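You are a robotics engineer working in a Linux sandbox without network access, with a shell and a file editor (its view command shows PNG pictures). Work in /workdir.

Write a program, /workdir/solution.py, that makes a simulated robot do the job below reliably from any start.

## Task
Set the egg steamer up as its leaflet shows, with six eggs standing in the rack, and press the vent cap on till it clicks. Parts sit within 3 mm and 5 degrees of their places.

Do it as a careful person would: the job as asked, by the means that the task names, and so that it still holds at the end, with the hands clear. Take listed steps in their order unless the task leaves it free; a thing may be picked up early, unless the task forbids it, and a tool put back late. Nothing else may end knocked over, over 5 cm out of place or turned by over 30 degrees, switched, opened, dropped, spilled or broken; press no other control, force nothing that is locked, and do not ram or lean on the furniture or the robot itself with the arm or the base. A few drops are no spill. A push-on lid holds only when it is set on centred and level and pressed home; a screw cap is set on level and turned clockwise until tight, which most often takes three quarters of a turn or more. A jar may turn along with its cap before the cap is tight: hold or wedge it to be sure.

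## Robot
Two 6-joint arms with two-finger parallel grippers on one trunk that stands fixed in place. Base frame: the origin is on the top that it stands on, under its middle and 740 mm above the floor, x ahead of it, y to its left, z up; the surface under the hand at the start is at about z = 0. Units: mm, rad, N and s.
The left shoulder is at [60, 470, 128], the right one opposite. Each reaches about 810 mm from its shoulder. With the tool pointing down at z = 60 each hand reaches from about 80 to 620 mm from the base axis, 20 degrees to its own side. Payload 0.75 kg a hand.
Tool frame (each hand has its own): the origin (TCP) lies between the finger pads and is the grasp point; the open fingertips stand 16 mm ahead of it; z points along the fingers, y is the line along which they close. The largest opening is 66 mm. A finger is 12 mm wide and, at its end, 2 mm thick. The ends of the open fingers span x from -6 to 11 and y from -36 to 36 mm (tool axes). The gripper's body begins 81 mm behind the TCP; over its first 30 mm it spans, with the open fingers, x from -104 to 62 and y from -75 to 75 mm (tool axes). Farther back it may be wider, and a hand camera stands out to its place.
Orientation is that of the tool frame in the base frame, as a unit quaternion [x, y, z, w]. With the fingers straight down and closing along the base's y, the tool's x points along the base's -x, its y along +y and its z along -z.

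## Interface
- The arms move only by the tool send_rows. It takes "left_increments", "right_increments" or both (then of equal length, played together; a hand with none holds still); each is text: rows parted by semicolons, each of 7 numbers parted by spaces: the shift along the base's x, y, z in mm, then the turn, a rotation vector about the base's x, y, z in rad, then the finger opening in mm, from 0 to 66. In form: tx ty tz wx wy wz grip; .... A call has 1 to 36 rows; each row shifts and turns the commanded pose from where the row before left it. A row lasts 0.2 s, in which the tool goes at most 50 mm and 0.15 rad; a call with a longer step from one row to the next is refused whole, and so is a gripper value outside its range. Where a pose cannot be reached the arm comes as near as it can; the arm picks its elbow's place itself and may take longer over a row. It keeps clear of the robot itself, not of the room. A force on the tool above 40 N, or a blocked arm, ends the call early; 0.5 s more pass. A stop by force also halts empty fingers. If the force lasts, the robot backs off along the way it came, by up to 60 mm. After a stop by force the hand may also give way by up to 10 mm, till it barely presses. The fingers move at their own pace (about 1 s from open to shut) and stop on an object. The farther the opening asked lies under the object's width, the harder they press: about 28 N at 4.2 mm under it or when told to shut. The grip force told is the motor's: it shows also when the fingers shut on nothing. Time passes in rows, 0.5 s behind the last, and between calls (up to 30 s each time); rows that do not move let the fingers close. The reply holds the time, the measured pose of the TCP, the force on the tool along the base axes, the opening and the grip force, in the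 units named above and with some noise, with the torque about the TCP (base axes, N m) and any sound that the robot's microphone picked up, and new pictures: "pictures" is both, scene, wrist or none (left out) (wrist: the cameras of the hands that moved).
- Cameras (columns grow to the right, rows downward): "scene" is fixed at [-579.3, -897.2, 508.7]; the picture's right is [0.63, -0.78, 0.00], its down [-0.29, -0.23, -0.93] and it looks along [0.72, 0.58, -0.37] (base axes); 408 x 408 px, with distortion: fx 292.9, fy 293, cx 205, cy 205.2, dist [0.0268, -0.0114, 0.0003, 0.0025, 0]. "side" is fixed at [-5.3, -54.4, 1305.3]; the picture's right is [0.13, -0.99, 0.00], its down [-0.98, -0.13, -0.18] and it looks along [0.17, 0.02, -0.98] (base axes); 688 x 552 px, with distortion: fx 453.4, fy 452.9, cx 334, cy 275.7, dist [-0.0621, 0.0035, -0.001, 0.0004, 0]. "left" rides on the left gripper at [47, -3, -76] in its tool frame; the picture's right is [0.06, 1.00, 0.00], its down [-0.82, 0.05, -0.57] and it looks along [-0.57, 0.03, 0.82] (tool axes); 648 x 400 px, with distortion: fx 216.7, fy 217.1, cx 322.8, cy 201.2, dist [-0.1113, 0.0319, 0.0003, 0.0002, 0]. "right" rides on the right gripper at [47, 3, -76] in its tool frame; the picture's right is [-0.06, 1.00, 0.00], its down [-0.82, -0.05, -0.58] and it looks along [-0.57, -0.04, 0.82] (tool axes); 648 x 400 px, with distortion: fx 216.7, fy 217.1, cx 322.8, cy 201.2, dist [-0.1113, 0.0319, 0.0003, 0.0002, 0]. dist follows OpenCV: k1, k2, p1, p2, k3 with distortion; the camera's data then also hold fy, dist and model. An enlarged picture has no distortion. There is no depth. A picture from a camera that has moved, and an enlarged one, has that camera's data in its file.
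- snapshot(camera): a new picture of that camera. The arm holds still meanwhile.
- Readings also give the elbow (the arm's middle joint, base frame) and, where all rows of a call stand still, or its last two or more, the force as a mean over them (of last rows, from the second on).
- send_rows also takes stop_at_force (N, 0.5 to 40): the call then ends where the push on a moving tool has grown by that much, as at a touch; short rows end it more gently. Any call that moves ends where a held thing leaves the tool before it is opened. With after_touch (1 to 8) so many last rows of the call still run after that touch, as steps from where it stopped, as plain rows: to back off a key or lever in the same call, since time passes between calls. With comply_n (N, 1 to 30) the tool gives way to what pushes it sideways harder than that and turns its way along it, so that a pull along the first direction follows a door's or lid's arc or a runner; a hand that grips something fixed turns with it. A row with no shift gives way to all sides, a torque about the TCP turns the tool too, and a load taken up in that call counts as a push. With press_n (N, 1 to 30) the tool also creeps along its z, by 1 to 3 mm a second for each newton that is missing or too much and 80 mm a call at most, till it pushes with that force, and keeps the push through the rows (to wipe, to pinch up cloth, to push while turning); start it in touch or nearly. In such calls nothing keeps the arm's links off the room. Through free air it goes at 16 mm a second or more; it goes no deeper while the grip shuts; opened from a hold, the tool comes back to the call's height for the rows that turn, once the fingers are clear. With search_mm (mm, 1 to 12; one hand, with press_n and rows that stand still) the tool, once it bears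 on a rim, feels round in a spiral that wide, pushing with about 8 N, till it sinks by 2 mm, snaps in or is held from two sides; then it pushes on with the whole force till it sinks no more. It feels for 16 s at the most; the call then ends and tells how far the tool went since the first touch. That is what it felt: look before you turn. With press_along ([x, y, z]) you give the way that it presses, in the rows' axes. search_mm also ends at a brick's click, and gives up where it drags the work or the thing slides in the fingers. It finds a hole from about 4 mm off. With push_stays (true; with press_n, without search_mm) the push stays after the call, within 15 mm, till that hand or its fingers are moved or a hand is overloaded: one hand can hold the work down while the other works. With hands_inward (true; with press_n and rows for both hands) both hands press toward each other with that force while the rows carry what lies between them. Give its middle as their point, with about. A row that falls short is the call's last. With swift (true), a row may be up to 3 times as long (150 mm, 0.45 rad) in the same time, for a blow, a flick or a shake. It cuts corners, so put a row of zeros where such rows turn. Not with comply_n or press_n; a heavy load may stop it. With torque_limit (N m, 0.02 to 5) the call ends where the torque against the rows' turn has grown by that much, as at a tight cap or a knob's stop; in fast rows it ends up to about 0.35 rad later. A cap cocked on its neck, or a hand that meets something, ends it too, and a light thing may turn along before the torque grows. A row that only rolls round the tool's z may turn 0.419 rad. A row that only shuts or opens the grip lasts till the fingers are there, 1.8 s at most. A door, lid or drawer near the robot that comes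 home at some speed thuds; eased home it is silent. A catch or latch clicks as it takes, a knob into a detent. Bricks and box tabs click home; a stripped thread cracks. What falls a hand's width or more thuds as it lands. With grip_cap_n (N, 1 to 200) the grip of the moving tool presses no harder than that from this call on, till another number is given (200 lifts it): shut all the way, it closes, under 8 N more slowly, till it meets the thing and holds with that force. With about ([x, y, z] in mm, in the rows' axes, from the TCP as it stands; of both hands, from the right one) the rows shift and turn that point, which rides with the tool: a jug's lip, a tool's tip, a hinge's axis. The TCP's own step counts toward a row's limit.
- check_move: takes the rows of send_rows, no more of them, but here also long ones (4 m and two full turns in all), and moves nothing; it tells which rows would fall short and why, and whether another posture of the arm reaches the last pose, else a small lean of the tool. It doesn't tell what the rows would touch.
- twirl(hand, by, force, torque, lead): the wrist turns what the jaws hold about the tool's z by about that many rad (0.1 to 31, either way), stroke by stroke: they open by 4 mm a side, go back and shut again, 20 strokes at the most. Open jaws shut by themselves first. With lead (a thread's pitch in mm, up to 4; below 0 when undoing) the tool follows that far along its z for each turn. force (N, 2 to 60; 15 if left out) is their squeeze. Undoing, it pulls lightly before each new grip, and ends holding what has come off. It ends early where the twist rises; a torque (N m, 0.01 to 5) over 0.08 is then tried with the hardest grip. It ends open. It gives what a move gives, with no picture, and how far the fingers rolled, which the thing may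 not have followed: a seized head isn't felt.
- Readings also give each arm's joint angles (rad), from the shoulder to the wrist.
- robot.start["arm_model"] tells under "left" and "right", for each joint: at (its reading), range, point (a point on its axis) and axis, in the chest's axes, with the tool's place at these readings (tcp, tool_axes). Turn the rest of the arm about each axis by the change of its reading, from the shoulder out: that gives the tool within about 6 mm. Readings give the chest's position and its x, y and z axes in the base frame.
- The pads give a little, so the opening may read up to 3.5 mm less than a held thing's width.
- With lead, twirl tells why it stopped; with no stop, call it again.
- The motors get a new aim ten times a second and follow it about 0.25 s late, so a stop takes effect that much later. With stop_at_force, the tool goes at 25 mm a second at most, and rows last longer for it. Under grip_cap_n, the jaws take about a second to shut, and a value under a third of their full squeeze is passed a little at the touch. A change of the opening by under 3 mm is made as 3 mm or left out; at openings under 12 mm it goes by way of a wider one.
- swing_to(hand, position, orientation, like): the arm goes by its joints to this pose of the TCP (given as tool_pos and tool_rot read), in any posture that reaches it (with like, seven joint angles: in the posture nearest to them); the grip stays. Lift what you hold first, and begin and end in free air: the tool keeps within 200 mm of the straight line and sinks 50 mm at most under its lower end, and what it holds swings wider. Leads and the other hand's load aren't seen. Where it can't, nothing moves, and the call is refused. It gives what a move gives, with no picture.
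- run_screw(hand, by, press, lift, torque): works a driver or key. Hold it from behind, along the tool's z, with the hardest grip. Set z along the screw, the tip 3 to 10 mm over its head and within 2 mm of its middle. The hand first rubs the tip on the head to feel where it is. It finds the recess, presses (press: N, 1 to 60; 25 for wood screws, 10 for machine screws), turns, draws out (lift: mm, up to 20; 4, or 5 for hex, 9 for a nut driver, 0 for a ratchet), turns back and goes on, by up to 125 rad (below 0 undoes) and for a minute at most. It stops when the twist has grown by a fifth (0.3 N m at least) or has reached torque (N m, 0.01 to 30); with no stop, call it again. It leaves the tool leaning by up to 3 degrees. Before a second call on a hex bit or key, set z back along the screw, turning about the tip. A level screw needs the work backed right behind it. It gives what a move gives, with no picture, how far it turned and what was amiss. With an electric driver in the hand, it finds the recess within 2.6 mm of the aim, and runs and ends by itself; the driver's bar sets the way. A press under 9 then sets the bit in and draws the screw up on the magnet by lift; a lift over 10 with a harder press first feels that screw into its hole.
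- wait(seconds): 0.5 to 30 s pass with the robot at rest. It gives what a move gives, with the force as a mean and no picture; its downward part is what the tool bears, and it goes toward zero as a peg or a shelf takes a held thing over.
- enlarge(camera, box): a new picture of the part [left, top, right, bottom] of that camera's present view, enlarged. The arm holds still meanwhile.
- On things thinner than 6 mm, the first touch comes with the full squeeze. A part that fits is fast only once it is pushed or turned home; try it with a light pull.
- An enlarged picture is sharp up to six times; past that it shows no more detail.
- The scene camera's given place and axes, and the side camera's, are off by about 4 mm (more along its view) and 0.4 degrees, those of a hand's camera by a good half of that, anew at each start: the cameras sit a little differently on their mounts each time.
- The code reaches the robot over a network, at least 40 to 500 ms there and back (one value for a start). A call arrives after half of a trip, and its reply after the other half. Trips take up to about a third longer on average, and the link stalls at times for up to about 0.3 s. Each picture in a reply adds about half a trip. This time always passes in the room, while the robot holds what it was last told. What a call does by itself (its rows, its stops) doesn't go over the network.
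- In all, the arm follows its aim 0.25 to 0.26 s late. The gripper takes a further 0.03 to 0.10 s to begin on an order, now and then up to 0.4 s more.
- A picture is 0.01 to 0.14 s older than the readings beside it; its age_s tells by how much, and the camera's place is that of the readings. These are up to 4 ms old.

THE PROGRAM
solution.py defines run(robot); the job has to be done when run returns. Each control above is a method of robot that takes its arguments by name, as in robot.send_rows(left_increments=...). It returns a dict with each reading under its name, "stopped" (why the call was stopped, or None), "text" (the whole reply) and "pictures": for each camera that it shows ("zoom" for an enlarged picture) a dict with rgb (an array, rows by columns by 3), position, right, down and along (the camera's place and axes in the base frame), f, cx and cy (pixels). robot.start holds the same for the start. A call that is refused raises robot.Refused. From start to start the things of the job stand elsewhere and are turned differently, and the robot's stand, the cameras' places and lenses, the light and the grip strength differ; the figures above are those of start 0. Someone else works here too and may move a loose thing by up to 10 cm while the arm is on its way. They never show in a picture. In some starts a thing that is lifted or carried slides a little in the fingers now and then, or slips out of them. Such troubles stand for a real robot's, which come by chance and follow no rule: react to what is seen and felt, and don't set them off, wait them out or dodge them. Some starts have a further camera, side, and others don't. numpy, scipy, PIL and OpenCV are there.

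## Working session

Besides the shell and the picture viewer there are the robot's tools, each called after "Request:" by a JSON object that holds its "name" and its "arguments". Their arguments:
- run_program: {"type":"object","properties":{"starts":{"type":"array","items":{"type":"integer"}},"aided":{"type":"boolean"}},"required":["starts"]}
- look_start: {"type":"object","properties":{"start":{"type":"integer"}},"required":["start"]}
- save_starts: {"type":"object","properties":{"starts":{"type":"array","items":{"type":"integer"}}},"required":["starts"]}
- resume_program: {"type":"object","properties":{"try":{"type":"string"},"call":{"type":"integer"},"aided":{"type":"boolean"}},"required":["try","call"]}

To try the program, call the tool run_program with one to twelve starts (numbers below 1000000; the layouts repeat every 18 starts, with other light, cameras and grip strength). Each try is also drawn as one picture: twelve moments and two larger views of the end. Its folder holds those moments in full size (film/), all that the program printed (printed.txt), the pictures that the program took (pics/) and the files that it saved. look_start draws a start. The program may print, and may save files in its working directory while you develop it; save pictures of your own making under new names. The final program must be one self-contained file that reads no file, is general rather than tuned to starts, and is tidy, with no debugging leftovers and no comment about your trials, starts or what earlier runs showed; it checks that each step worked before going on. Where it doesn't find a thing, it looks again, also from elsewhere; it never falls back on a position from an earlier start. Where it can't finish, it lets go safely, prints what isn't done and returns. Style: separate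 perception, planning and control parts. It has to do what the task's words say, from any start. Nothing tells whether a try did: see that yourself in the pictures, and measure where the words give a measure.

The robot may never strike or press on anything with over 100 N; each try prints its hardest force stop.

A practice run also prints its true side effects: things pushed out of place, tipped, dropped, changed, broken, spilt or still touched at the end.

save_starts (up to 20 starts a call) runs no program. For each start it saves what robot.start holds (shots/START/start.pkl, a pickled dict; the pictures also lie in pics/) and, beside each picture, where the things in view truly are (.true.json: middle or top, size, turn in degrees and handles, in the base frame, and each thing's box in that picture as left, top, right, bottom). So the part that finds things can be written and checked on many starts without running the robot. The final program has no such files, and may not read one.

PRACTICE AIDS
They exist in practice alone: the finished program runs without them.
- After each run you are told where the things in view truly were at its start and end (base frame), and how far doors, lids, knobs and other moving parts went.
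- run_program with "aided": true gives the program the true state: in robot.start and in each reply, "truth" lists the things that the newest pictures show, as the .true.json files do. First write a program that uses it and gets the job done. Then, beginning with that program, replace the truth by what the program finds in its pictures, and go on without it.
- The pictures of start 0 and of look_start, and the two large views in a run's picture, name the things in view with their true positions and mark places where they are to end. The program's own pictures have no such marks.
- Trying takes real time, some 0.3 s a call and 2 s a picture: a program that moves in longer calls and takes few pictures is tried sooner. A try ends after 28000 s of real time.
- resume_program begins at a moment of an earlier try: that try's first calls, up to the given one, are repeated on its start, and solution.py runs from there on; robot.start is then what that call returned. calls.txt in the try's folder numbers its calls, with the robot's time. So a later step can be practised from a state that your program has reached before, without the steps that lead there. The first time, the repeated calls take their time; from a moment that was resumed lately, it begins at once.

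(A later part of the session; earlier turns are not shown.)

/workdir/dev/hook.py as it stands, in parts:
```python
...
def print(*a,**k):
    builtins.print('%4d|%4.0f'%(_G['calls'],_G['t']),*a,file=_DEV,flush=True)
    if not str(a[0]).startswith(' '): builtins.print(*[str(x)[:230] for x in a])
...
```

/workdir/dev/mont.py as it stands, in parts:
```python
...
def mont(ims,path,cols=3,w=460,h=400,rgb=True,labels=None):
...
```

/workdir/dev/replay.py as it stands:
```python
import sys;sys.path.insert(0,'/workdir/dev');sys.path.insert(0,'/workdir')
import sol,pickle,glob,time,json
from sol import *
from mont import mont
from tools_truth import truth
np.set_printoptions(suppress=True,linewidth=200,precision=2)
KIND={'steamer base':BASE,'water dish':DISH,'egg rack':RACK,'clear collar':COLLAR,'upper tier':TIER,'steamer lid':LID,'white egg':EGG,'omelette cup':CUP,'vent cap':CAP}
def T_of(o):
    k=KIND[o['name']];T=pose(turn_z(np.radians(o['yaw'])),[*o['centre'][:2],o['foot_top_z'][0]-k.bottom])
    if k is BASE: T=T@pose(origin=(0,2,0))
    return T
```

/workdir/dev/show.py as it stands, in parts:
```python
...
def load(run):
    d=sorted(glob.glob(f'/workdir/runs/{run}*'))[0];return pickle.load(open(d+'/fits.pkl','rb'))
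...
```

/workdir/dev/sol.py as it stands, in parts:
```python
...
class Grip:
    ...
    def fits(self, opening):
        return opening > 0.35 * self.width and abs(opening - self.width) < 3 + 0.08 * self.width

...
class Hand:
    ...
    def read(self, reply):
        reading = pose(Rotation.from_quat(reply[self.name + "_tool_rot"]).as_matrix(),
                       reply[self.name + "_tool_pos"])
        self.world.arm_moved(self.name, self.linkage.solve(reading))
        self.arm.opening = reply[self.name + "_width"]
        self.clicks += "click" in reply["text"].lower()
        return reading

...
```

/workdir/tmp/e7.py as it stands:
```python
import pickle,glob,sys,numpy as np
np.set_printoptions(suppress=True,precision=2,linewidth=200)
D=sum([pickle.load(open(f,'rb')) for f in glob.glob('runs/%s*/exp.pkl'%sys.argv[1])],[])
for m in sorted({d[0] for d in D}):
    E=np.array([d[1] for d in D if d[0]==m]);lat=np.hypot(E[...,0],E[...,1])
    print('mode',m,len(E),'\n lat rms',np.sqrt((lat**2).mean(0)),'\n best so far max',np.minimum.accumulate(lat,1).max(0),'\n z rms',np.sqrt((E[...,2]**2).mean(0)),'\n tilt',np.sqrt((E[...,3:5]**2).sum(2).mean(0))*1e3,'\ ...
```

Request:
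{"name": "run_program", "arguments": {"starts": [1]}}

```text
start 1: the program ran to its end; ended at 846 s after 440 calls; force stops 0; side effects: none; picture: runs/021_start1/film.png
truly, at the start (base frame, mm): steamer base middle [237.0, 14.0, 26.0], turned -92.0 degrees; water dish middle [286.0, 246.0, 10.0], turned -92.0 degrees; egg rack middle [425.0, 235.0, 17.0], turned -92.0 degrees; clear collar middle [223.0, -231.0, 30.0], turned -88.0 degrees; upper tier middle [406.0, -229.0, 18.0], turned -78.0 degrees; omelette cup middle [181.0, -395.0, 13.0], turned -82.0 degrees; omelette cup middle [466.0, -451.0, 13.0], turned 142.0 degrees; steamer lid middle [438.0, 12.0, 32.0], turned -78.0 degrees; white egg middle [284.0, 448.0, 36.0], turned 4.0 degrees; white egg middle [38.0, 164.0, 28.0], turned 124.0 degrees; white egg middle [553.0, 410.0, 28.0], turned 1.0 degrees; white egg middle [116.0, 298.0, 28.0], turned -125.0 degrees; white egg middle [348.0, 394.0, 36.0], turned 4.0 degrees; white egg middle [407.0, 399.0, 36.0], turned 4.0 degrees; vent cap middle [360.0, -440.0, 8.0], turned -170.0 degrees; steamer leaflet middle [637.0, 4.0, 133.0], turned -90.0 degrees
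truly, at the end (base frame, mm): steamer base middle [237.0, 14.0, 26.0], turned -92.0 degrees; water dish middle [286.0, 246.0, 10.0], turned -92.0 degrees; egg rack middle [425.0, 235.0, 17.0], turned -92.0 degrees; clear collar middle [223.0, -231.0, 30.0], turned -88.0 degrees; upper tier middle [406.0, -229.0, 18.0], turned -78.0 degrees; omelette cup middle [181.0, -395.0, 13.0], turned -82.0 degrees; omelette cup middle [466.0, -451.0, 13.0], turned 142.0 degrees; steamer lid middle [438.0, 12.0, 32.0], turned -78.0 degrees; white egg middle [284.0, 448.0, 36.0], turned 4.0 degrees; white egg middle [38.0, 164.0, 28.0], turned 124.0 degrees; white egg middle [553.0, 410.0, 28.0], turned 1.0 degrees; white egg middle [116.0, 298.0, 28.0], turned -125.0 degrees; white egg middle [348.0, 394.0, 36.0], turned 4.0 degrees; white egg middle [407.0, 399.0, 36.0], turned 4.0 degrees; vent cap middle [360.0, -440.0, 8.0], turned -170.0 degrees; whipper bowl middle [280.0, 695.0, 38.0], turned -90.0 degrees
```

```bash
cd /workdir && python tmp/e7.py 021
```

```text
mode 0 12 
 lat rms [0.5  0.56 0.68 0.66 0.6  0.7  1.   0.8 ] 
 best so far max [0.97 0.85 0.53 0.53 0.53 0.53 0.53 0.53] 
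 z rms [1.7  1.35 0.85 0.92 0.73 1.24 1.11 0.9 ] 
 tilt [5.57 4.55 3.35 4.83 5.72 5.12 5.58 6.6 ] 
 yaw [3.12 2.3  2.54 2.59 4.43 2.89 3.24 3.44]
mode 1 12 
 lat rms [0.54 0.5  0.62 0.6  0.65 0.68 0.55 0.69] 
 best so far max [0.92 0.69 0.46 0.46 0.41 0.36 0.34 0.34] 
 z rms [0.67 1.1  1.27 0.66 0.8  0.76 1.04 1.02] 
 tilt [4.   5.06 5.44 4.04 4.98 4.77 4.53 4.53] 
 yaw [3.03 4.42 3.19 3.32 2.86 3.6  3.43 3.73]
mode 2 12 
 lat rms [0.52 0.71 0.66 0.87 1.05 0.91 0.84 0.74] 
 best so far max [0.8  0.8  0.49 0.48 0.48 0.48 0.41 0.41] 
 z rms [1.25 1.18 1.29 1.3  1.03 0.86 0.69 0.7 ] 
 tilt [4.44 4.91 3.97 4.98 5.86 4.75 4.86 5.52] 
 yaw [2.34 1.65 2.15 1.85 2.96 2.06 1.34 2.21]
mode 3 12 
 lat rms [0.55 0.51 0.69 0.63 0.56 0.85 0.69 0.72] 
 best so far max [1.16 1.05 0.75 0.45 0.36 0.36 0.36 0.36] 
 z rms [1.46 0.88 0.94 0.63 0.94 1.06 1.3  0.79] 
 tilt [5.49 4.67 5.18 4.01 4.1  6.28 5.41 5.78] 
 yaw [2.47 2.17 3.49 2.5  2.19 1.84 1.52 2.38]
```

```bash
cd /workdir && W=330 dev/lg 016_start3 0 2000 'left the tool|Trying|PLAN egg|fingers \(0' | cut -c1-260 | head -50
```

```text
 67 Trying again, as the dish is not where it was seen.
 85 fingers (0, 200) 1.6 32.6
 107 PLAN rack [449 257 0] left cost 1.9 tilt 0.00 
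 116 fingers (0, 200) 5.1 32.2
 133 Trying again, as the rack is not in its place.
 134 PLAN rack [287 -1 43] left cost 1.9 tilt 0.01 
 142 fingers (0, 200) 5.1 33.1
 162 Trying again, as the rack is not in its place.
 163 PLAN rack [288 1 43] left cost 1.9 tilt 0.01 
 172 fingers (0, 200) 5.1 32.6
 192 PLAN egg [281 293 26] left cost 3.8 tilt 0.00 
 203 fingers (0, 12) 41.7 9.8
 225 PLAN egg [202 297 26] left cost 3.9 tilt 0.00 
 236 fingers (0, 12) 41.3 9.6
 257 PLAN egg [107 273 26] left cost 8.6 tilt 0.20 
 268 fingers (0, 12) 42.1 9.5
 287 PLAN egg [297 465 31] left cost 7.8 tilt 0.00 
 297 fingers (0, 12) 41.0 9.6
 318 PLAN egg [356 467 31] left cost 6.6 tilt 0.00 
 329 fingers (0, 12) 41.0 9.6
 334 REPLY ['stopped in row 7 (left hand)'] t: 617.6 / left_tool_pos: [322.4, 0.1, 91.5] / left_tool_rot: [0.009, 1.0, -0.018, 0.011] / left_contact_force: [2.9, -3.0, -0.4] / left_torque: [-0.11, -0.01, 0.01] / left_width: 35.5 / left_grasp_force: 9.9 / left_
 334 Trying again, as the left hand was stopped: stopped in row 7 (left hand): the held thing left the tool; the commanded pose is now the measured one.
 335 Trying again, as the egg is no longer held.
 336 PLAN egg [531 426 26] left cost 6.8 tilt 0.00 
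 347 fingers (0, 12) 42.1 9.5
 352 REPLY ['stopped in row 5 (left hand)'] t: 655.3 / left_tool_pos: [327.1, -2.4, 91.7] / left_tool_rot: [0.27, 0.957, -0.101, -0.008] / left_contact_force: [0.8, -1.8, 0.6] / left_torque: [0.12, 0.07, 0.0] / left_width: 33.1 / left_grasp_force: 9.5 / left_j
 352 Trying again, as the left hand was stopped: stopped in row 5 (left hand): the held thing left the tool; the commanded pose is now the measured one.
 353 REPLY ['stopped in row 5 (left hand)'] t: 657.7 / left_tool_pos: [328.7, -2.7, 120.5] / left_tool_rot: [0.27, 0.958, -0.098, -0.007] / left_contact_force: [3.3, -5.2, 1.4] / left_torque: [0.26, 0.1, -0.03] / left_width: 5.1 / left_grasp_force: 0.0 / left_
 353 Trying again, as the left hand was stopped: stopped in row 5 (left hand): the held thing left the tool; the commanded pose is now the measured one.
 354 PLAN egg [317 -1 61] left cost 10.4 tilt 0.01 
 356 Trying again, as the egg does not stand as was thought.
 357 Trying again, as no way was found to take the egg.
 364 PLAN egg [383 -43 51] right cost 10.3 tilt 0.00 
 382 fingers (0, 12) 41.0 10.1
 387 REPLY ['stopped in row 7 (right hand)'] t: 736.4 / left_tool_pos: [146.6, 19.9, 234.7] / left_tool_rot: [-0.447, 0.894, 0.029, 0.019] / left_contact_force: [1.2, -6.7, 3.7] / left_torque: [0.24, -0.01, 0.01] / left_width: 65.9 / left_grasp_force: 0.1 / le
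 387 Trying again, as the right hand was stopped: stopped in row 7 (right hand): the held thing left the tool; the commanded pose is now the measured one.
 388 REPLY ['stopped in row 5 (right hand)'] t: 738.2 / left_tool_pos: [146.6, 19.9, 234.6] / left_tool_rot: [-0.447, 0.894, 0.029, 0.019] / left_contact_force: [1.0, -4.8, 2.6] / left_torque: [0.24, 0.02, 0.0] / left_width: 65.9 / left_grasp_force: 0.1 / left
 388 Trying again, as the right hand was stopped: stopped in row 5 (right hand): the held thing left the tool; the commanded pose is now the measured one.
```

```bash
cd /workdir && W=150 dev/lg 016_start3 296 353 | grep -v REPLY | cut -c1-140; sed -n 328,336p runs/016_start3/calls.txt
```

```text
 296 settle 1.0/1.2 calls 3 left 1.0 [-0.6 -0.8 0.2] [0 -0.5 -0.3] F [-4.7, -0.4, 1.2]
 297 fingers (0, 12) 41.0 9.6
 299 #299 left egg held sc 0.87 wk 0.77 seen 0.69 [-0.2 0.1 -0.2] [-0.1 0.1 0]
 299 #299 left egg held wide sc 0.89 wk 0.80 seen 0.71 [-0.1 0.2 -0.6] [-1.1 1.1 0]
 299 -> egg | err [2.5 0.8 0] lean 0 tt 0 ye 0.0
 301 #301 left egg held sc 0.83 wk 0.70 seen 0.69 [0 0.1 0] [-0.1 0 0]
 301 #301 left egg held wide sc 0.85 wk 0.73 seen 0.70 [0.1 0.2 -0.3] [-1 0.7 0]
 301 -> egg | err [2.3 0.7 -0.4] lean 2 tt 2 ye 0.0
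 301 #301 left rack sc 0.91 wk 0.84 seen 0.34 [-0.3 1 0.1] [0.1 0 0.1]
 301 -> rack | err [3 0.4 -0.1] lean 0 tt 0 ye 0.1
 301 #301 left base sc 0.74 wk 0.60 seen 0.32 [-0.1 -0.4 0] [0 0 0]
 301 #301 left base wide sc 0.76 wk 0.65 seen 0.32 [-0.1 -0.6 0] [0 0 0]
 301 -> base | err [6.8 0.6 -0.8] lean 0 tt 0 ye 0.1
 303 settle 2.0/3.0 calls 2 left 1.5 [0.8 1.5 -4.6] [1 -0.6 0.3] F [-2.2, 4.6, -4.5]
 304 #304 left egg held sc 0.94 wk 0.86 seen 0.69 [0 -0.1 0.1] [-0.1 0 0]
 304 -> egg | err [2.9 0.2 -0.5] lean 1 tt 1 ye 0.0
 304 #304 left rack sc 0.83 wk 0.74 seen 0.30 [0 0.6 0.1] [0 0 -0.1]
 304 #304 left rack wide sc 0.84 wk 0.77 seen 0.29 [0.1 0.7 0.1] [0 0 -0.2]
 304 -> rack | err [3 0.5 -0.1] lean 0 tt 0 ye 0.1
 304 #304 left base sc 0.77 wk 0.64 seen 0.25 [0 -0.5 0] [0 0.1 0]
 304 #304 left base wide sc 0.81 wk 0.72 seen 0.25 [0 -0.8 0] [-0.1 0 0]
 304 -> base | err [6.8 0.6 -0.8] lean 0 tt 0 ye 0.1
 307 settle 0.6/2.0 calls 3 left 0.6 [0.3 0.1 -1.3] [0.9 -0.2 -0.3] F [8.5, -21.9, 0.7]
 308 #308 left egg held sc 0.95 wk 0.89 seen 0.69 [0 0 0] [-0.1 0 0]
 308 -> egg | err [3.4 0 -0.1] lean 1 tt 1 ye 0.0
 308 #308 left rack sc 0.80 wk 0.71 seen 0.27 [0.5 0.3 0.2] [0 0 0]
 308 #308 left rack wide sc 0.83 wk 0.77 seen 0.26 [0.7 0.5 0.1] [0 0 -0.2]
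 308 -> rack | err [3.1 -0.5 0] lean 0 tt 0 ye 0.1
 308 #308 left base sc 0.72 wk 0.51 seen 0.23 [-0.2 -0.6 0] [0 0 0]
 308 #308 left base wide sc 0.82 wk 0.73 seen 0.23 [-0.1 -1 -0.1] [-0.1 0.1 -0.1]
 308 -> base | err [6.7 -0.4 -0.8] lean 0 tt 0 ye -0.0
 311 settle 0.5/2.0 calls 3 left 2.3 [-1.1 -0.3 0.7] [0.5 0 -0.3] F [-0.8, -0.1, -3.7]
 314 settle 0.6/1.0 calls 3 left 1.3 [0.8 0.2 -0.1] [0.9 0.3 -0.2] F [3.5, -5.9, -4.9]
 315 fingers (51,) 51.1 0.1
 318 #318 left rack sc 0.85 wk 0.77 seen 0.50 [0.2 0.5 -0.2] [0 0 0.4]
 318 #318 left rack wide sc 0.87 wk 0.79 seen 0.50 [0.3 0.6 -0.2] [-0.2 0.1 0.5]
 318 -> rack | err [1.9 -0.2 0] lean 0 tt 0 ye -0.6
 318 #318 left base sc 0.93 wk 0.87 seen 0.37 [-0.5 -0.1 0.3] [0 0 -0.2]
 318 -> base | err [6.7 -0.2 -0.8] lean 0 tt 0 ye 0.2
 318 #318 left egg sc 0.93 wk 0.87 seen 1.00 [0.4 0.3 0.6] [-0.2 -1.1 0.1]
 318 -> egg | err [1.9 0.9 0.5] lean 3 tt 5 ye 0.0
 318 #318 left egg sc 0.97 wk 0.93 seen 0.80 [0.5 0.2 0.8] [0.2 0 0]
 318 -> egg | err [2.7 0.3 -0.2] lean 0 tt 1 ye 0.0
 318 #318 left egg sc 0.97 wk 0.93 seen 1.00 [0.3 0 -0.1] [-0.1 0.1 0]
 318 -> egg | err [2.1 0.2 0.4] lean 0 tt 1 ye 0.0
 318 #318 left egg sc 0.96 wk 0.92 seen 1.00 [0.1 0.1 0.2] [-0.2 -0.2 0]
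 318 -> egg | err [1.7 -0.5 1.1] lean 0 tt 1 ye 0.0
 318 SEATED egg [0.2 -0.4 0.7] lean 0.2 yaw 0.0
 318 PLAN egg [356 467 31] left cost 6.6 tilt 0.00 
 320 #320 left egg wide sc 0.99 wk 0.95 seen 1.00 [0.3 0.2 3.4] [0 -0.1 0]
 320 #320 left egg sc 0.99 wk 0.95 seen 1.00 [0.3 0.2 3.2] [0.2 -0.1 0]
 320 -> egg | err [2.1 1 0.1] lean 0 tt 0 ye 0.0
 321 fingers (60,) 60.1 0.1
 323 settle 2.5/4.0 calls 2 left 1.0 [-1.6 -2.1 3.2] [-2.4 1.2 1.5] F [-1.9, -0.3, -0.2]
 324 #324 left egg sc 0.98 wk 0.94 seen 1.00 [0.2 0 -0.2] [-0.1 -0.1 0]
 324 -> egg | err [2.2 1 -0.1] lean 0 tt 0 ye 0.0
 328 settle 1.0/1.2 calls 4 left 0.6 [0.5 -0.3 0.6] [-1.3 1.3 -0.5] F [-6.8, 0.6, -0.3]
 329 fingers (0, 12) 41.0 9.6
 331 #331 left egg held sc 0.94 wk 0.88 seen 0.69 [1.1 1 -0.2] [0 0 0]
 331 -> egg | err [2.3 0.4 -0.6] lean 0 tt 0 ye 0.0
 333 #333 left egg held sc 0.78 wk 0.67 seen 0.69 [0 -0.1 0] [-0.1 0 0]
 333 #333 left egg held wide sc 0.78 wk 0.68 seen 0.70 [0 -0.2 -0.1] [-0.6 0.5 0]
 333 -> egg | err [3.4 0.2 0.2] lean 3 tt 2 ye 0.0
 333 #333 left rack sc 0.80 wk 0.73 seen 0.35 [0.5 0.7 0.6] [0 -0.1 0.1]
 333 #333 left rack wide sc 0.82 wk 0.74 seen 0.36 [0.8 0.9 0.6] [-0.2 -0.1 0.3]
 333 -> rack | err [2.1 0.1 0] lean 0 tt 0 ye -0.6
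 333 #333 left base sc 0.92 wk 0.84 seen 0.19 [-0.2 0 0.2] [0 0.1 -0.1]
 333 -> base | err [6.9 0.1 -0.8] lean 0 tt 0 ye 0.2
 334 Trying again, as the left hand was stopped: stopped in row 7 (left hand): the held thing left the tool; the commanded pose is now the m
 335 Trying again, as the egg is no longer held.
 336 PLAN egg [531 426 26] left cost 6.8 tilt 0.00 
 338 #338 left egg wide sc 0.97 wk 0.92 seen 1.00 [0.5 1.1 -0.5] [0 0.2 0]
 338 #338 left egg sc 0.97 wk 0.92 seen 1.00 [0.5 1.1 -0.6] [0 0.1 0]
 338 -> egg | err [2.8 0.7 -0.5] lean 0 tt 0 ye 0.0
 339 fingers (60,) 60.1 0.1
 341 settle 2.5/4.0 calls 2 left 2.5 [-6.2 -1.4 3] [1.3 3.9 -0.3] F [-10.6, 1.2, -1.4]
 342 #342 left egg sc 0.97 wk 0.92 seen 1.00 [0.2 0 -0.4] [0 0.1 0]
 342 -> egg | err [3 0.7 -0.7] lean 0 tt 0 ye 0.0
 346 settle 1.0/1.2 calls 4 left 5.8 [-5.4 2 0.5] [1.1 3.5 -0.1] F [-10.1, 1.2, 0.4]
 347 fingers (0, 12) 42.1 9.5
 349 #349 left egg held sc 0.72 wk 0.60 seen 0.72 [-2.5 3.3 -0.8] [-0.6 -0.3 0.1]
 349 #349 left egg held wide sc 0.89 wk 0.81 seen 0.72 [-2 3 -0.3] [-6.2 -2 1.1]
 349 -> egg | err [1.6 0.2 -1.1] lean 6 tt 6 ye 0.0
 351 #351 left egg held sc 0.76 wk 0.72 seen 0.72 [-0.1 0.1 0.1] [-0.1 0 0]
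 351 #351 left egg held wide sc 0.76 wk 0.72 seen 0.72 [-0.1 0.1 0.1] [-0.2 0 0]
 351 -> egg | err [2.6 0.4 -0.4] lean 2 tt 2 ye 0.0
 351 #351 left rack sc 0.81 wk 0.73 seen 0.26 [1.1 -2.2 0.2] [-0.3 -0.1 0]
 351 #351 left rack wide sc 0.83 wk 0.74 seen 0.27 [1.1 -2.3 0.2] [-0.2 0 0]
 351 -> rack | err [2.4 2.7 -0.1] lean 0 tt 0 ye 0.3
 351 #351 left base sc 0.28 wk 0.13 seen 0.22 [-0.2 -0.2 0.1] [-0.1 0 0.1]
 351 #351 left base wide sc 0.94 wk 0.89 seen 0.20 [-0.9 3 0.2] [0 0 -0.1]
 351 -> base | err [6.3 2.7 -0.8] lean 0 tt 0 ye 0.1
 352 Trying again, as the left hand was stopped: stopped in row 5 (left hand): the held thing left the tool; the commanded pose is now the m
 353 Trying again, as the left hand was stopped: stopped in row 5 (left hand): the held thing left the tool; the commanded pose is now the m
328 603.6 s send_rows
329 606.0 s send_rows
330 608.1 s send_rows
331 608.5 s enlarge
332 614.1 s send_rows
333 614.4 s enlarge
334 617.6 s send_rows
335 622.4 s send_rows
336 624.8 s send_rows
```

```bash
cd /workdir && ls runs/016_start3/pics | head -8; ls runs/016_start3/pics | wc -l; cat dev/show.py; cat dev/mont.py
```

```text
000_left.json
000_left.png
000_right.json
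000_right.png
000_scene.json
000_scene.png
000_side.json
000_side.png
252
"""show.py run n1 n2 ... : overlays of logged fits (red = fitted, blue = prior if -p)"""
import sys;sys.path.insert(0,'/workdir/dev')
from replay import *
KN={k.name:k for k in KIND.values()}
class Fake(World):
    def __init__(s,l):
        s.l=l;s.things=[]
        class A:
            opening=l['opening']
            def camera(a): return l['camT']
            def tool(a): return l['tool']
        s.arms={l['cam']:A()} if l['tool'] is not None else {}
    def camera_pose(s,p): return s.l['camT']
def pic(l):
    d=dict(l['pic']);d['rgb']=cv2.imdecode(d['rgb'],1);return Picture(l['cam'],d)
def edges(l,p,T):
    return Fake(l).visible_outline(p,KN[l['kind']],T,[(KN[k],B) for k,B in l['bodies']])
def refit(l,p=None):
    p=p or pic(l);return EdgeFitter(p,l['camT']).fit(lambda at:edges(l,p,at),l['T0'],l['S']+EdgeFitter.FLOOR)
def draw(im,l,p,T,col,k=2):
    e,_=edges(l,p,T)
    for u in p.project(apply(inverse(l['camT'])@T,e[:,:3])): cv2.circle(im,tuple(int(v) for v in np.round(((u+.5)*k-.5)*16)),20,col,-1,cv2.LINE_AA,4)
def load(run):
    d=sorted(glob.glob(f'/workdir/runs/{run}*'))[0];return pickle.load(open(d+'/fits.pkl','rb'))
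if __name__=='__main__':
    L=load(sys.argv[1]);ims=[];lab=[]
    for n in [int(a) for a in sys.argv[2:] if a[0]!='-']:
        ls=[l for l in L if l['n']==n];p=pic(ls[0]);im=cv2.resize((255*(p.rgb/255)**.85).astype(np.uint8),None,fx=2,fy=2,interpolation=cv2.INTER_CUBIC);t='#%d '%n
        for l,c in zip(ls,[(255,0,0),(0,200,0),(255,0,255),(0,200,200)]*9):
            if '-p' in sys.argv: draw(im,l,p,l['T0'],(0,0,255))
            if '-r' in sys.argv:
                f=refit(l,p);l['T']=f and nudged(l['T0'],f.twist);l['score']=f and f.score
            if l['T'] is not None:
                if '-n' not in sys.argv: draw(im,l,p,l['T'],c)
                t+='%s %.2f '%(l['kind'],l['score'])
        ims.append(im);lab.append(t)
    c=2 if len(ims)<=6 else 3
    mont(ims,'/workdir/tmp/m0.png',c,1900//c,int(1900//c*.62),labels=lab)
import cv2,numpy as np
def mont(ims,path,cols=3,w=460,h=400,rgb=True,labels=None):
    out=[]
    for i,im in enumerate(ims):
        s=min(w/im.shape[1],h/im.shape[0]); x=cv2.resize(im,None,fx=s,fy=s,interpolation=cv2.INTER_AREA if s<1 else cv2.INTER_CUBIC)
        if x.ndim==2: x=np.dstack([x]*3)
        c=np.zeros((h,w,3),np.uint8); c[:x.shape[0],:x.shape[1]]=x[:h,:w,::-1] if rgb else x[:h,:w]
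        if labels: cv2.putText(c,str(labels[i]),(4,16),0,.55,(0,0,0),3);cv2.putText(c,str(labels[i]),(4,16),0,.55,(0,255,255),1)
        out.append(c)
    while len(out)%cols: out.append(np.zeros((h,w,3),np.uint8))
    cv2.imwrite(path,np.vstack([np.hstack(out[i:i+cols]) for i in range(0,len(out),cols)]))
```

```bash
cd /workdir && python - <<'EOF'
s=open('dev/show.py').read()
s=s.replace("""    d=sorted(glob.glob(f'/workdir/runs/{run}*'))[0];return pickle.load(open(d+'/fits.pkl','rb'))""","""    d=sorted(glob.glob(f'/workdir/runs/{run}*'))[0];L,P,T=pickle.load(open(d+'/fits.pkl','rb'))
    for l in L: l['pic']=P[l['n']]
    return L""")
s=s.replace("mont(ims,'/workdir/tmp/m0.png',c,1900//c,int(1900//c*.62),labels=lab)","W=int(os.environ.get('W',1400));mont(ims,'/workdir/tmp/m0.png',c,W//c,int(W//c*.62),labels=lab)").replace("import sys;","import sys,os;")
open('dev/show.py','w').write(s)
EOF
python dev/show.py 016_start3 308 331 333 351 -n
```

```text
(no output)
```

View /workdir/tmp/m0.png

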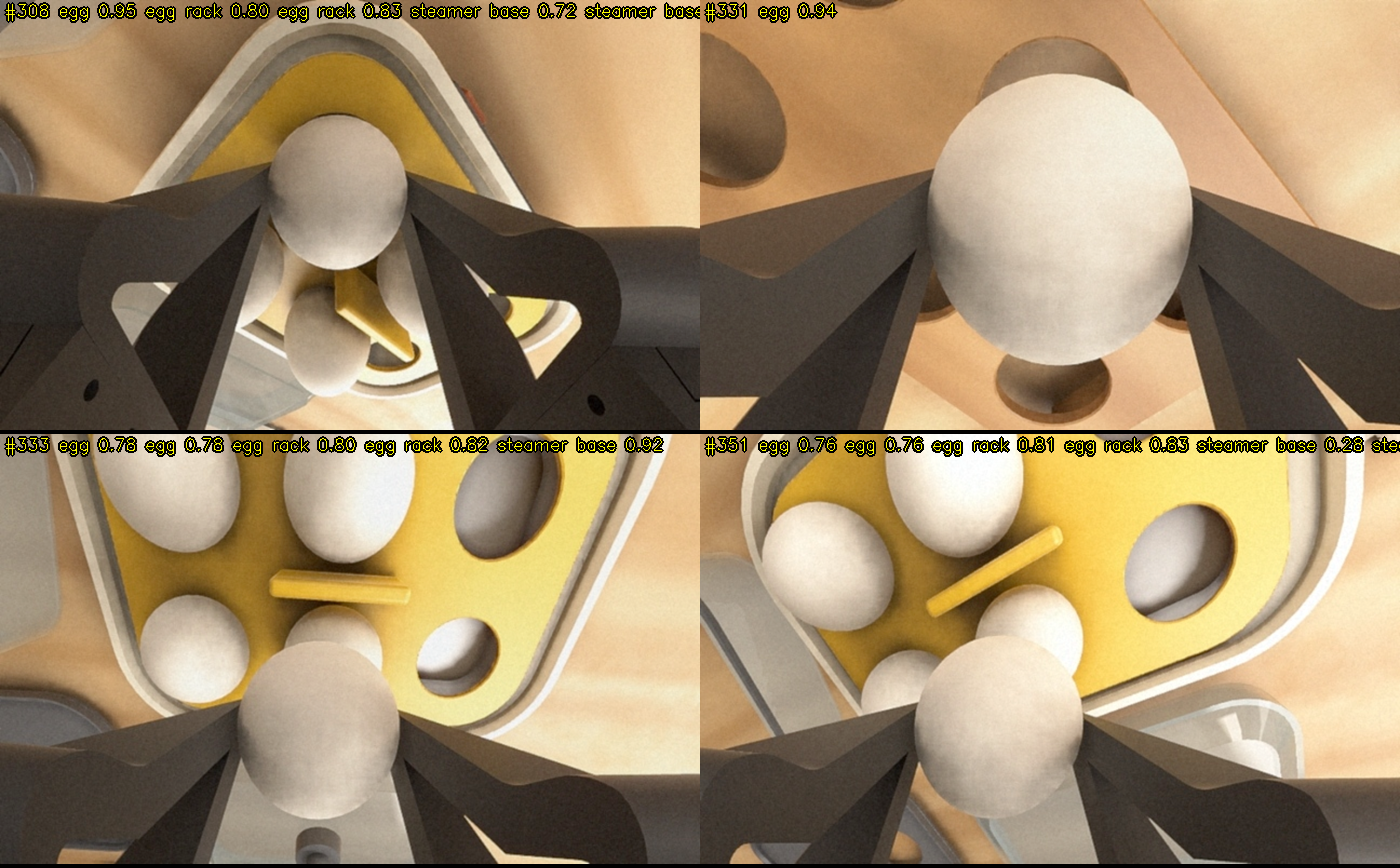

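```bash
cd /workdir && W=140 dev/lg 016_start1 0 2000 'Trying|PLAN|fingers \(0|SEATED|OFF' | cut -c1-130 | awk -F' ' '$1>330' | head -40
```

```text
(no output)
```

```bash
cd /workdir && W=140 dev/lg 016_start1 0 2000 'Trying|PLAN|fingers \(0|SEATED|OFF' | cut -c1-110 | tail -62
```

```text
 51 PLAN dish [282 245 -1] left cost 13.9 tilt 0.24 
 64 Trying again, as the dish is not where it was seen.
 69 PLAN dish [283 245 0] left cost 10.9 tilt 0.24 
 78 fingers (0, 200) 1.6 32.8
 98 OFF dish [0.7 0.2 2.2] lean 0.5 yaw 0.0
 98 Trying again, as the dish is not in its place.
 99 Trying again, as no way was found to take the dish.
 103 Trying again, as no way was found to take the dish.
 107 Trying again, as no way was found to take the dish.
 111 Trying again, as no way was found to take the dish.
 115 Trying again, as no way was found to take the dish.
 119 Trying again, as no way was found to take the dish.
 123 Trying again, as no way was found to take the dish.
```

```bash
cd /workdir && for s in 10 13; do echo == $s; W=140 dev/lg 016_start$s 0 2000 'Trying|PLAN|fingers \(0|SEATED|OFF' | grep -v 'egg \[\|(0, 12)' | cut -c1-100 | head -48; done
```

```text
== 10
 18 PLAN dish [181 217 0] left cost 13.6 tilt 0.24 
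 32 fingers (0, 200) 1.4 28.9
 53 SEATED dish [1.3 0.1 -0.3] lean 0.1 yaw 0.1
 53 PLAN rack [379 225 0] left cost 2.0 tilt 0.00 
 62 fingers (0, 200) 5.2 29.1
 82 OFF rack [4.1 -0.1 -0.5] lean 0.1 yaw -0.2
 82 Trying again, as the rack is not in its place.
 83 PLAN rack [240 7 43] left cost 2.0 tilt 0.00 
 91 fingers (0, 200) 5.2 28.6
 112 SEATED rack [-0.7 0 -0.2] lean 0.2 yaw 0.1
 279 PLAN collar [179 -212 0] right cost 5.6 tilt 0.00 
 293 fingers (0, 200) 3.1 28.5
 315 SEATED collar [0.5 0 1.9] lean 0.6 yaw 0.2
 315 PLAN tier [501 -365 0] right cost 2.0 tilt 0.00 
 324 fingers (0, 200) 5.2 29.3
 337 OFF tier [0.1 -1.7 -1.1] lean 1.6 yaw 0.4
 337 Trying again, as the tier is not in its place.
 338 PLAN tier [244 6 98] right cost 2.2 tilt 0.03 
 348 fingers (0, 200) 5.2 28.6
 367 SEATED tier [-0.2 -1.2 -1.6] lean 1.5 yaw -0.1
 367 PLAN cup [278 -340 0] right cost 2.8 tilt 0.00 
 376 fingers (0, 3) 51.8 8.5
 377 Trying again, as the cup is no longer held.
 378 PLAN cup [279 -484 0] right cost 2.8 tilt 0.00 
 385 fingers (0, 3) 52.8 7.1
 407 OFF cup [-4.5 1.4 3.6] lean 10.3 yaw 0.0
 407 Trying again, as the cup is not in its place.
 408 PLAN cup [298 0 104] right cost 4.6 tilt 0.01 
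 416 fingers (0, 3) 50.4 8.6
 438 OFF cup [-5.1 0.1 -1] lean 8.4 yaw 0.0
 438 Trying again, as the cup is not in its place.
 439 PLAN cup [299 1 99] right cost 5.3 tilt 0.12 
 448 fingers (0, 3) 51.1 6.2
 468 OFF cup [-4.6 4.1 3.1] lean 13.1 yaw 0.0
 468 Trying again, as the cup is not in its place.
 469 PLAN cup [298 -1 103] right cost 5.2 tilt 0.06 
 478 fingers (0, 3) 50.4 9.7
 499 OFF cup [3.2 -0.2 -5] lean 20.7 yaw 0.0
 499 Trying again, as the cup is not in its place.
 500 PLAN cup [290 4 95] right cost 10.3 tilt 0.09 
 507 fingers (0, 3) 47.9 0.8
 523 OFF cup [4.6 0.4 -6.2] lean 22.4 yaw 0.0
 523 Trying again, as the cup is not in its place.
 524 Trying again, as no way was found to take the cup.
 579 PLAN cup [260 -281 0] right cost 4.4 tilt 0.00 
 585 Trying again, as the cup is not where it was seen.
 641 PLAN cup [195 -264 0] right cost 6.9 tilt 0.00 
 649 fingers (0, 3) 50.8 9.5
== 13
 57 PLAN dish [146 65 -1] right cost 11.1 tilt 0.24 
 74 fingers (0, 200) 1.6 31.1
 94 SEATED dish [0.3 -0.6 -0.3] lean 0.2 yaw 0.2
 94 PLAN rack [430 120 0] left cost 18.0 tilt 0.00 RELAY [225 75 0]
 107 Trying again, as the rack is not where it was seen.
 114 PLAN rack [448 142 0] left cost 18.1 tilt 0.00 RELAY [225 75 0]
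 123 fingers (0, 200) 5.2 31.3
 143 PLAN rack [225 75 0] right cost 5.5 tilt 0.00 
 152 fingers (0, 200) 5.2 30.9
 171 SEATED rack [-0.1 -0.7 0] lean 0.3 yaw 0.1
 388 PLAN collar [244 -366 0] right cost 5.8 tilt 0.00 
 396 fingers (0, 200) 3.2 30.5
 416 SEATED collar [-0.3 -0.4 1.2] lean 0.9 yaw 0.3
 416 PLAN tier [456 -369 1] right cost 2.0 tilt 0.00 
 425 fingers (0, 200) 5.2 31.2
 446 OFF tier [0.7 1.6 -1.9] lean 0.8 yaw 0.3
 446 Trying again, as the tier is not in its place.
 447 PLAN tier [191 -128 97] right cost 2.2 tilt 0.03 
 454 fingers (0, 200) 5.2 30.9
 468 OFF tier [1 1.9 -1.5] lean 0.9 yaw 0.2
 468 Trying again, as the tier is not in its place.
 469 PLAN tier [191 -128 97] right cost 2.2 tilt 0.02 
 477 fingers (0, 200) 5.2 31.1
 491 SEATED tier [-0.1 0.4 -0.1] lean 0.7 yaw 0.1
 491 PLAN cup [303 -553 0] right cost 2.7 tilt 0.00 
 500 fingers (0, 3) 52.0 4.8
 521 OFF cup [-2.4 -1.9 2.5] lean 5.0 yaw 0.0
 521 Trying again, as the cup is not in its place.
 522 PLAN cup [244 -123 103] right cost 3.9 tilt 0.08 
 530 fingers (0, 3) 52.8 6.8
 546 OFF cup [3.9 -2.2 2] lean 8.4 yaw 0.0
 546 Trying again, as the cup is not in its place.
 547 PLAN cup [238 -124 103] right cost 4.8 tilt 0.01 
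 557 fingers (0, 3) 49.2 7.3
 574 OFF cup [-1 2.5 4.4] lean 5.5 yaw 0.0
 574 Trying again, as the cup is not in its place.
 575 PLAN cup [243 -128 105] right cost 3.9 tilt 0.09 
 582 fingers (0, 3) 14.0 2.2
 583 Trying again, as the fingers did not close on the cup as they should.
 584 PLAN cup [245 -128 105] right cost 4.1 tilt 0.09 
 586 Trying again, as the cup is not where it was seen.
 587 PLAN cup [139 -597 0] right cost 3.2 tilt 0.00 
 596 fingers (0, 3) 50.0 10.3
 620 OFF cup [1.8 0.6 -24.2] lean 4.1 yaw 0.0
 620 Trying again, as the cup is not in its place.
 621 Trying again, as no way was found to take the cup.
```

```bash
cd /workdir && W=140 dev/lg 016_start10 378 407 | grep -v wide | cut -c1-120; 
```

```text
 378 PLAN cup [279 -484 0] right cost 2.8 tilt 0.00 
 380 #380 right cup sc 0.94 wk 0.90 seen 1.00 [-0.5 0.4 0.2] [0 0 0]
 380 -> cup | err [0.7 -0.5 0.2] lean 0 tt 0 ye 0.0
 381 fingers (66,) 66.1 0.0
 382 settle 2.5/4.0 calls 1 left 0.2 [-0.3 -0.5 0.9] [0 -0.1 -0.3] F [0.7, -1.4, 4.7]
 383 #383 right cup sc 0.94 wk 0.90 seen 1.00 [-0.5 -0.2 -0.5] [0 0 0]
 383 -> cup | err [0.4 -0.8 0.1] lean 0 tt 0 ye 0.0
 384 settle 1.0/1.2 calls 1 left 0.7 [-0.3 0.3 0.8] [0 0.1 0] F [0.1, -0.4, 2.9]
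 385 fingers (0, 3) 52.8 7.1
 387 #387 right cup held sc 0.56 wk 0.52 seen 0.75 [2.5 -0.3 -3.8] [-1.4 1.9 0]
 387 -> cup | err [4.9 -0.4 -6.7] lean 12 tt 1 ye 0.0
 389 #389 right cup held sc 0.71 wk 0.53 seen 0.78 [0 -0.1 0.1] [0.1 0 0]
 389 -> cup | err [-1.1 1.8 -7.9] lean 3 tt 9 ye 0.0
 389 #389 right tier sc 0.82 wk 0.76 seen 0.52 [-0.1 0.4 1.1] [-0.2 0.1 -0.1]
 389 -> tier | err [1.3 0 -0.6] lean 1 tt 1 ye -0.2
 391 settle 2.0/3.0 calls 2 left 4.4 [-0.4 1.4 -13.1] [-0.8 0.6 0] F [7.0, 16.2, 1.7]
 392 #392 right cup held sc 0.67 wk 0.49 seen 0.78 [0.1 -0.2 0.1] [0 0 0]
 392 -> cup | err [-1.1 1.7 -8.9] lean 2 tt 10 ye 0.0
 392 #392 right tier sc 0.77 wk 0.67 seen 0.47 [-0.4 -0.2 0.4] [-0.1 0 0.1]
 392 -> tier | err [1.2 -0.1 -0.5] lean 1 tt 1 ye -0.2
 396 settle 0.6/2.0 calls 4 left 1.4 [0 -0.8 -1.2] [-0.9 0.3 -0.1] F [6.3, 13.3, 0.8]
 397 #397 right cup held sc 0.67 wk 0.48 seen 0.78 [0 0 0.1] [0 0 0]
 397 -> cup | err [-0.9 1.6 -8.8] lean 2 tt 10 ye 0.0
 397 #397 right tier sc 0.76 wk 0.65 seen 0.49 [0 0 0.3] [-0.1 0 0]
 397 -> tier | err [1.2 -0.1 -0.5] lean 1 tt 1 ye -0.2
 400 settle 0.5/2.0 calls 3 left 1.4 [0.4 0.6 0.2] [-0.4 0.1 0] F [7.2, 15.0, 1.2]
 403 settle 0.6/1.0 calls 3 left 0.9 [0 -0.6 -0.9] [-0.9 0.3 0] F [6.5, 15.5, 1.0]
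 404 fingers (64,) 64.4 0.0
 407 #407 right tier sc 0.70 wk 0.64 seen 0.64 [-0.3 -0.2 0.1] [0 0.1 0]
 407 -> tier | err [1.2 -0.2 -0.5] lean 1 tt 1 ye -0.2
 407 #407 right cup sc 0.54 wk 0.42 seen 0.93 [1.4 0 0] [0.9 -1.9 0]
 407 -> cup | err [0.2 0.1 -0.3] lean 9 tt 13 ye 0.0
 407 OFF cup [-4.5 1.4 3.6] lean 10.3 yaw 0.0
 407 Trying again, as the cup is not in its place.
```

```bash
cd /workdir && python dev/show.py 016_start10 383 387 397 407 -n; python - <<'EOF'
import json,glob
d=json.load(open(glob.glob('/workdir/shots/10/pics/*side.true.json')[0]))
d=d if isinstance(d,list) else d.get('things',d)
for o in d:
    if 'cup' in o['name'] or 'cap' in o['name']: print(o)
EOF
```

```text
{'name': 'omelette cup', 'centre': [277.0, -339.0, 13.0], 'size': [56.0, 56.0, 26.0], 'yaw': -57.0, 'tilt': 0, 'foot_top_z': [0.0, 26.0], 'box': [430, 304, 457, 331]}
{'name': 'omelette cup', 'centre': [278.0, -483.0, 13.0], 'size': [56.0, 56.0, 26.0], 'yaw': -52.0, 'tilt': 0, 'foot_top_z': [0.0, 26.0], 'box': [493, 326, 522, 354]}
{'name': 'vent cap', 'centre': [202.0, -430.0, 8.0], 'size': [30.0, 30.0, 16.0], 'yaw': 99.0, 'tilt': 0, 'foot_top_z': [0.0, 16.0], 'box': [465, 358, 480, 373]}
```

View /workdir/tmp/m0.png

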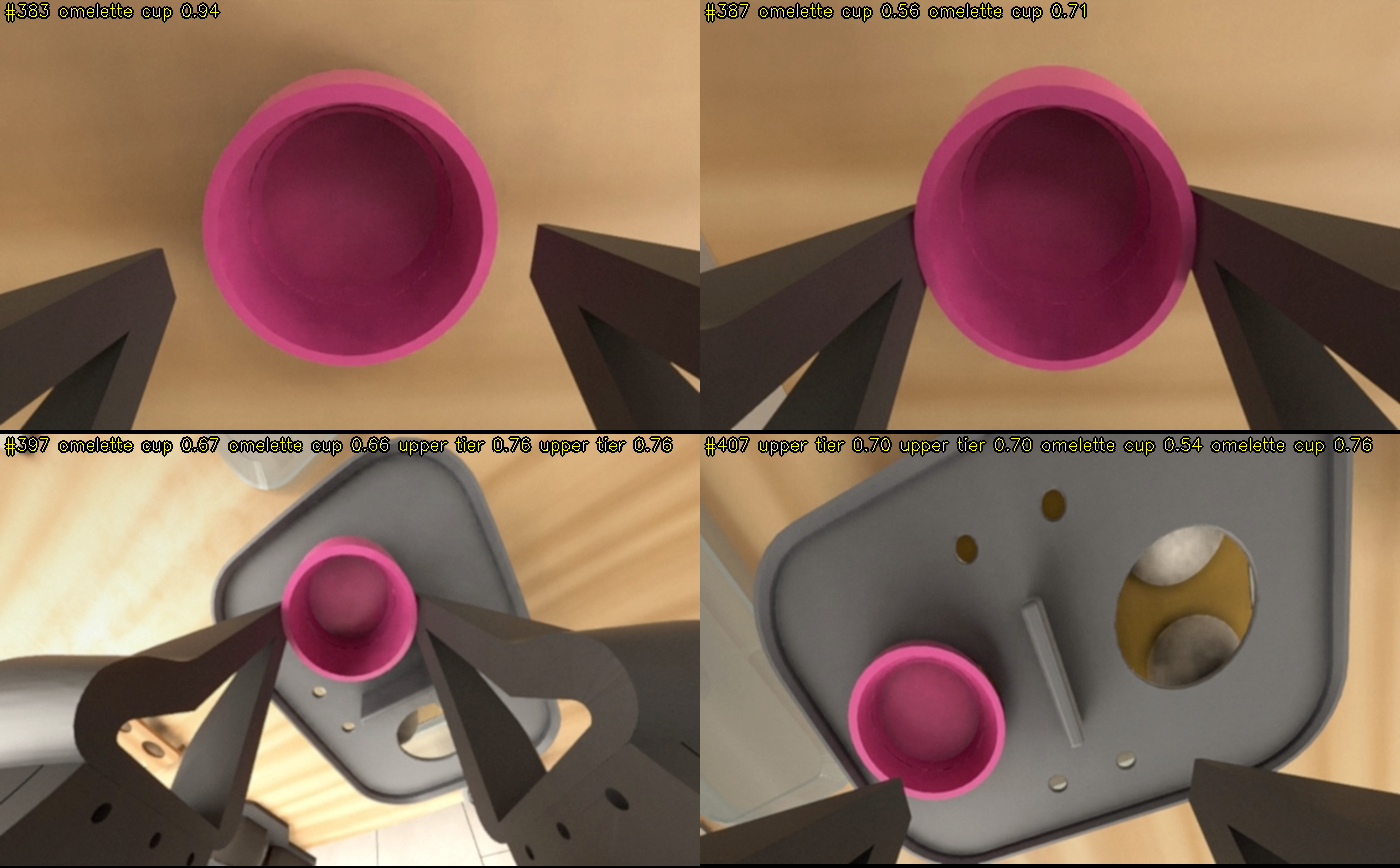

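Request:
{"name": "look_start", "arguments": {"start": 10}}

```text
t: 0.0
left_tool_pos: [323.0, 143.6, 253.9]
left_tool_rot: [0.002, 1.0, 0.005, -0.004]
left_contact_force: [0.4, 0.1, -0.4]
left_torque: [0.04, 0.0, 0.01]
left_width: 66.1
left_grasp_force: 0.0
left_joint angles: [0.894, 0.227, 0.0, 1.187, 0.0, 1.74, 0.888]
left_elbow: [139.0, 371.9, 407.2]
right_tool_pos: [396.1, -469.8, 248.6]
right_tool_rot: [-0.002, 1.0, -0.001, -0.007]
right_contact_force: [0.2, -0.2, -1.2]
right_torque: [-0.02, -0.01, -0.01]
right_width: 66.1
right_grasp_force: 0.0
right_joint angles: [0.002, -0.066, 0.0, 1.58, -0.002, 1.642, -0.003]
right_elbow: [99.9, -469.9, 430.9]
chest position: [-0.0, -0.0, 127.9]
chest axes: [[1.0, 0.0, 0.0], [0.0, 1.0, 0.0], [0.0, 0.0, 1.0]]
pictures: runs/022_start10/pics/000_scene.png, runs/022_start10/pics/000_right.png, runs/022_start10/pics/000_left.png, runs/022_start10/pics/000_side.png
```

```bash
cd /workdir && python - <<'EOF'
import pickle
for s in(10,13):
    L,P,T=pickle.load(open('runs/016_start%d/fits.pkl'%s,'rb'));last={}
    for n,t,tr in T:
        for o in tr:
            if o['name'] in('omelette cup','upper tier','clear collar') and o['centre'][2]>50:
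                k=(o['name'],round(o['centre'][0]/40),round(o['centre'][1]/40));v=(o['centre'],o['tilt'],o['foot_top_z'])
                if last.get(k)!=v and o['centre'][2]<122: print(s,n,o['name'],v)
                last[k]=v
EOF
ls tmp | head -100 | tr '\n' ' '
```

```text
10 295 clear collar ([178.0, -214.0, 60.0], 3, [26.0, 94.0])
10 300 clear collar ([244.0, 6.0, 83.0], 3, [49.0, 117.0])
10 305 clear collar ([244.0, 7.0, 81.0], 2, [49.0, 114.0])
10 315 clear collar ([243.0, 7.0, 75.0], 1, [43.0, 108.0])
10 337 clear collar ([243.0, 7.0, 76.0], 1, [43.0, 108.0])
10 337 upper tier ([244.0, 6.0, 116.0], 1, [96.0, 136.0])
10 367 clear collar ([242.0, 7.0, 75.0], 1, [43.0, 107.0])
10 367 upper tier ([243.0, 6.0, 116.0], 1, [96.0, 136.0])
10 407 omelette cup ([296.0, 1.0, 117.0], 13, [96.0, 138.0])
10 418 clear collar ([243.0, 7.0, 75.0], 1, [43.0, 107.0])
10 418 upper tier ([243.0, 5.0, 116.0], 1, [96.0, 136.0])
10 438 omelette cup ([299.0, 1.0, 118.0], 25, [90.0, 146.0])
10 468 clear collar ([243.0, 8.0, 75.0], 1, [43.0, 107.0])
10 468 upper tier ([243.0, 8.0, 115.0], 1, [96.0, 135.0])
10 468 omelette cup ([295.0, 2.0, 117.0], 14, [96.0, 138.0])
10 480 clear collar ([242.0, 8.0, 75.0], 1, [43.0, 107.0])
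10 499 omelette cup ([288.0, 5.0, 118.0], 29, [90.0, 145.0])
10 509 clear collar ([242.0, 7.0, 75.0], 1, [43.0, 106.0])
10 509 upper tier ([242.0, 7.0, 115.0], 1, [96.0, 135.0])
10 523 clear collar ([242.0, 8.0, 75.0], 1, [43.0, 106.0])
10 523 omelette cup ([288.0, 2.0, 117.0], 27, [90.0, 145.0])
13 398 clear collar ([238.0, -368.0, 61.0], 2, [28.0, 94.0])
13 403 clear collar ([186.0, -128.0, 86.0], 5, [46.0, 126.0])
13 406 clear collar ([186.0, -127.0, 79.0], 1, [47.0, 112.0])
13 416 clear collar ([189.0, -128.0, 75.0], 1, [43.0, 107.0])
13 427 upper tier ([451.0, -372.0, 51.0], 0, [34.0, 69.0])
13 446 clear collar ([189.0, -128.0, 73.0], 0, [43.0, 103.0])
13 446 upper tier ([189.0, -127.0, 114.0], 0, [96.0, 131.0])
13 468 upper tier ([189.0, -127.0, 114.0], 0, [96.0, 131.0])
13 486 upper tier ([189.0, -127.0, 121.0], 2, [102.0, 141.0])
13 491 upper tier ([189.0, -127.0, 114.0], 0, [96.0, 131.0])
13 521 omelette cup ([241.0, -124.0, 115.0], 5, [100.0, 131.0])
13 532 upper tier ([189.0, -129.0, 114.0], 0, [96.0, 131.0])
13 546 omelette cup ([236.0, -126.0, 115.0], 8, [97.0, 134.0])
13 574 omelette cup ([242.0, -129.0, 117.0], 27, [87.0, 146.0])
13 586 clear collar ([189.0, -127.0, 73.0], 0, [43.0, 103.0])
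13 586 upper tier ([188.0, -126.0, 114.0], 0, [96.0, 131.0])
13 586 omelette cup ([239.0, -124.0, 119.0], 35, [86.0, 151.0])
13 600 omelette cup ([239.0, -124.0, 119.0], 35, [86.0, 151.0])
13 603 upper tier ([188.0, -128.0, 114.0], 0, [96.0, 131.0])
13 603 omelette cup ([241.0, -127.0, 116.0], 15, [93.0, 139.0])
13 608 clear collar ([190.0, -128.0, 73.0], 0, [43.0, 103.0])
13 608 upper tier ([190.0, -128.0, 114.0], 0, [96.0, 131.0])
13 608 omelette cup ([247.0, -134.0, 119.0], 45, [86.0, 152.0])
13 618 clear collar ([189.0, -128.0, 73.0], 0, [43.0, 103.0])
13 618 upper tier ([188.0, -127.0, 114.0], 0, [96.0, 131.0])
a.png a_clear_collar.png a_egg_rack.png a_steamer_base.png a_steamer_lid.png a_upper_tier.png a_water_dish.png b.png c1.py clear collar.pkl d1.pkl d1.py d2.py e1.py e2.py e3.py e4.py e5.py e6.py e7.py egg rack.pkl err_007_start12.pkl err_007_start3.pkl f1.py f2.py ims.pkl m0.png m1.png m1.py m2.png m2.py m3.py m4.py m5.py m6.py m7.py o1 o2 p1.py p2.py r1.py scenes1.png scenes2.png sides0.png sides1.png sides2.png steamer base.pkl steamer lid.pkl t1.py t2.py t3.py t4.py t5.py t6.py t7.py t8.py upper tier.pkl v1.py v2.py w1.py water dish.pkl 
```

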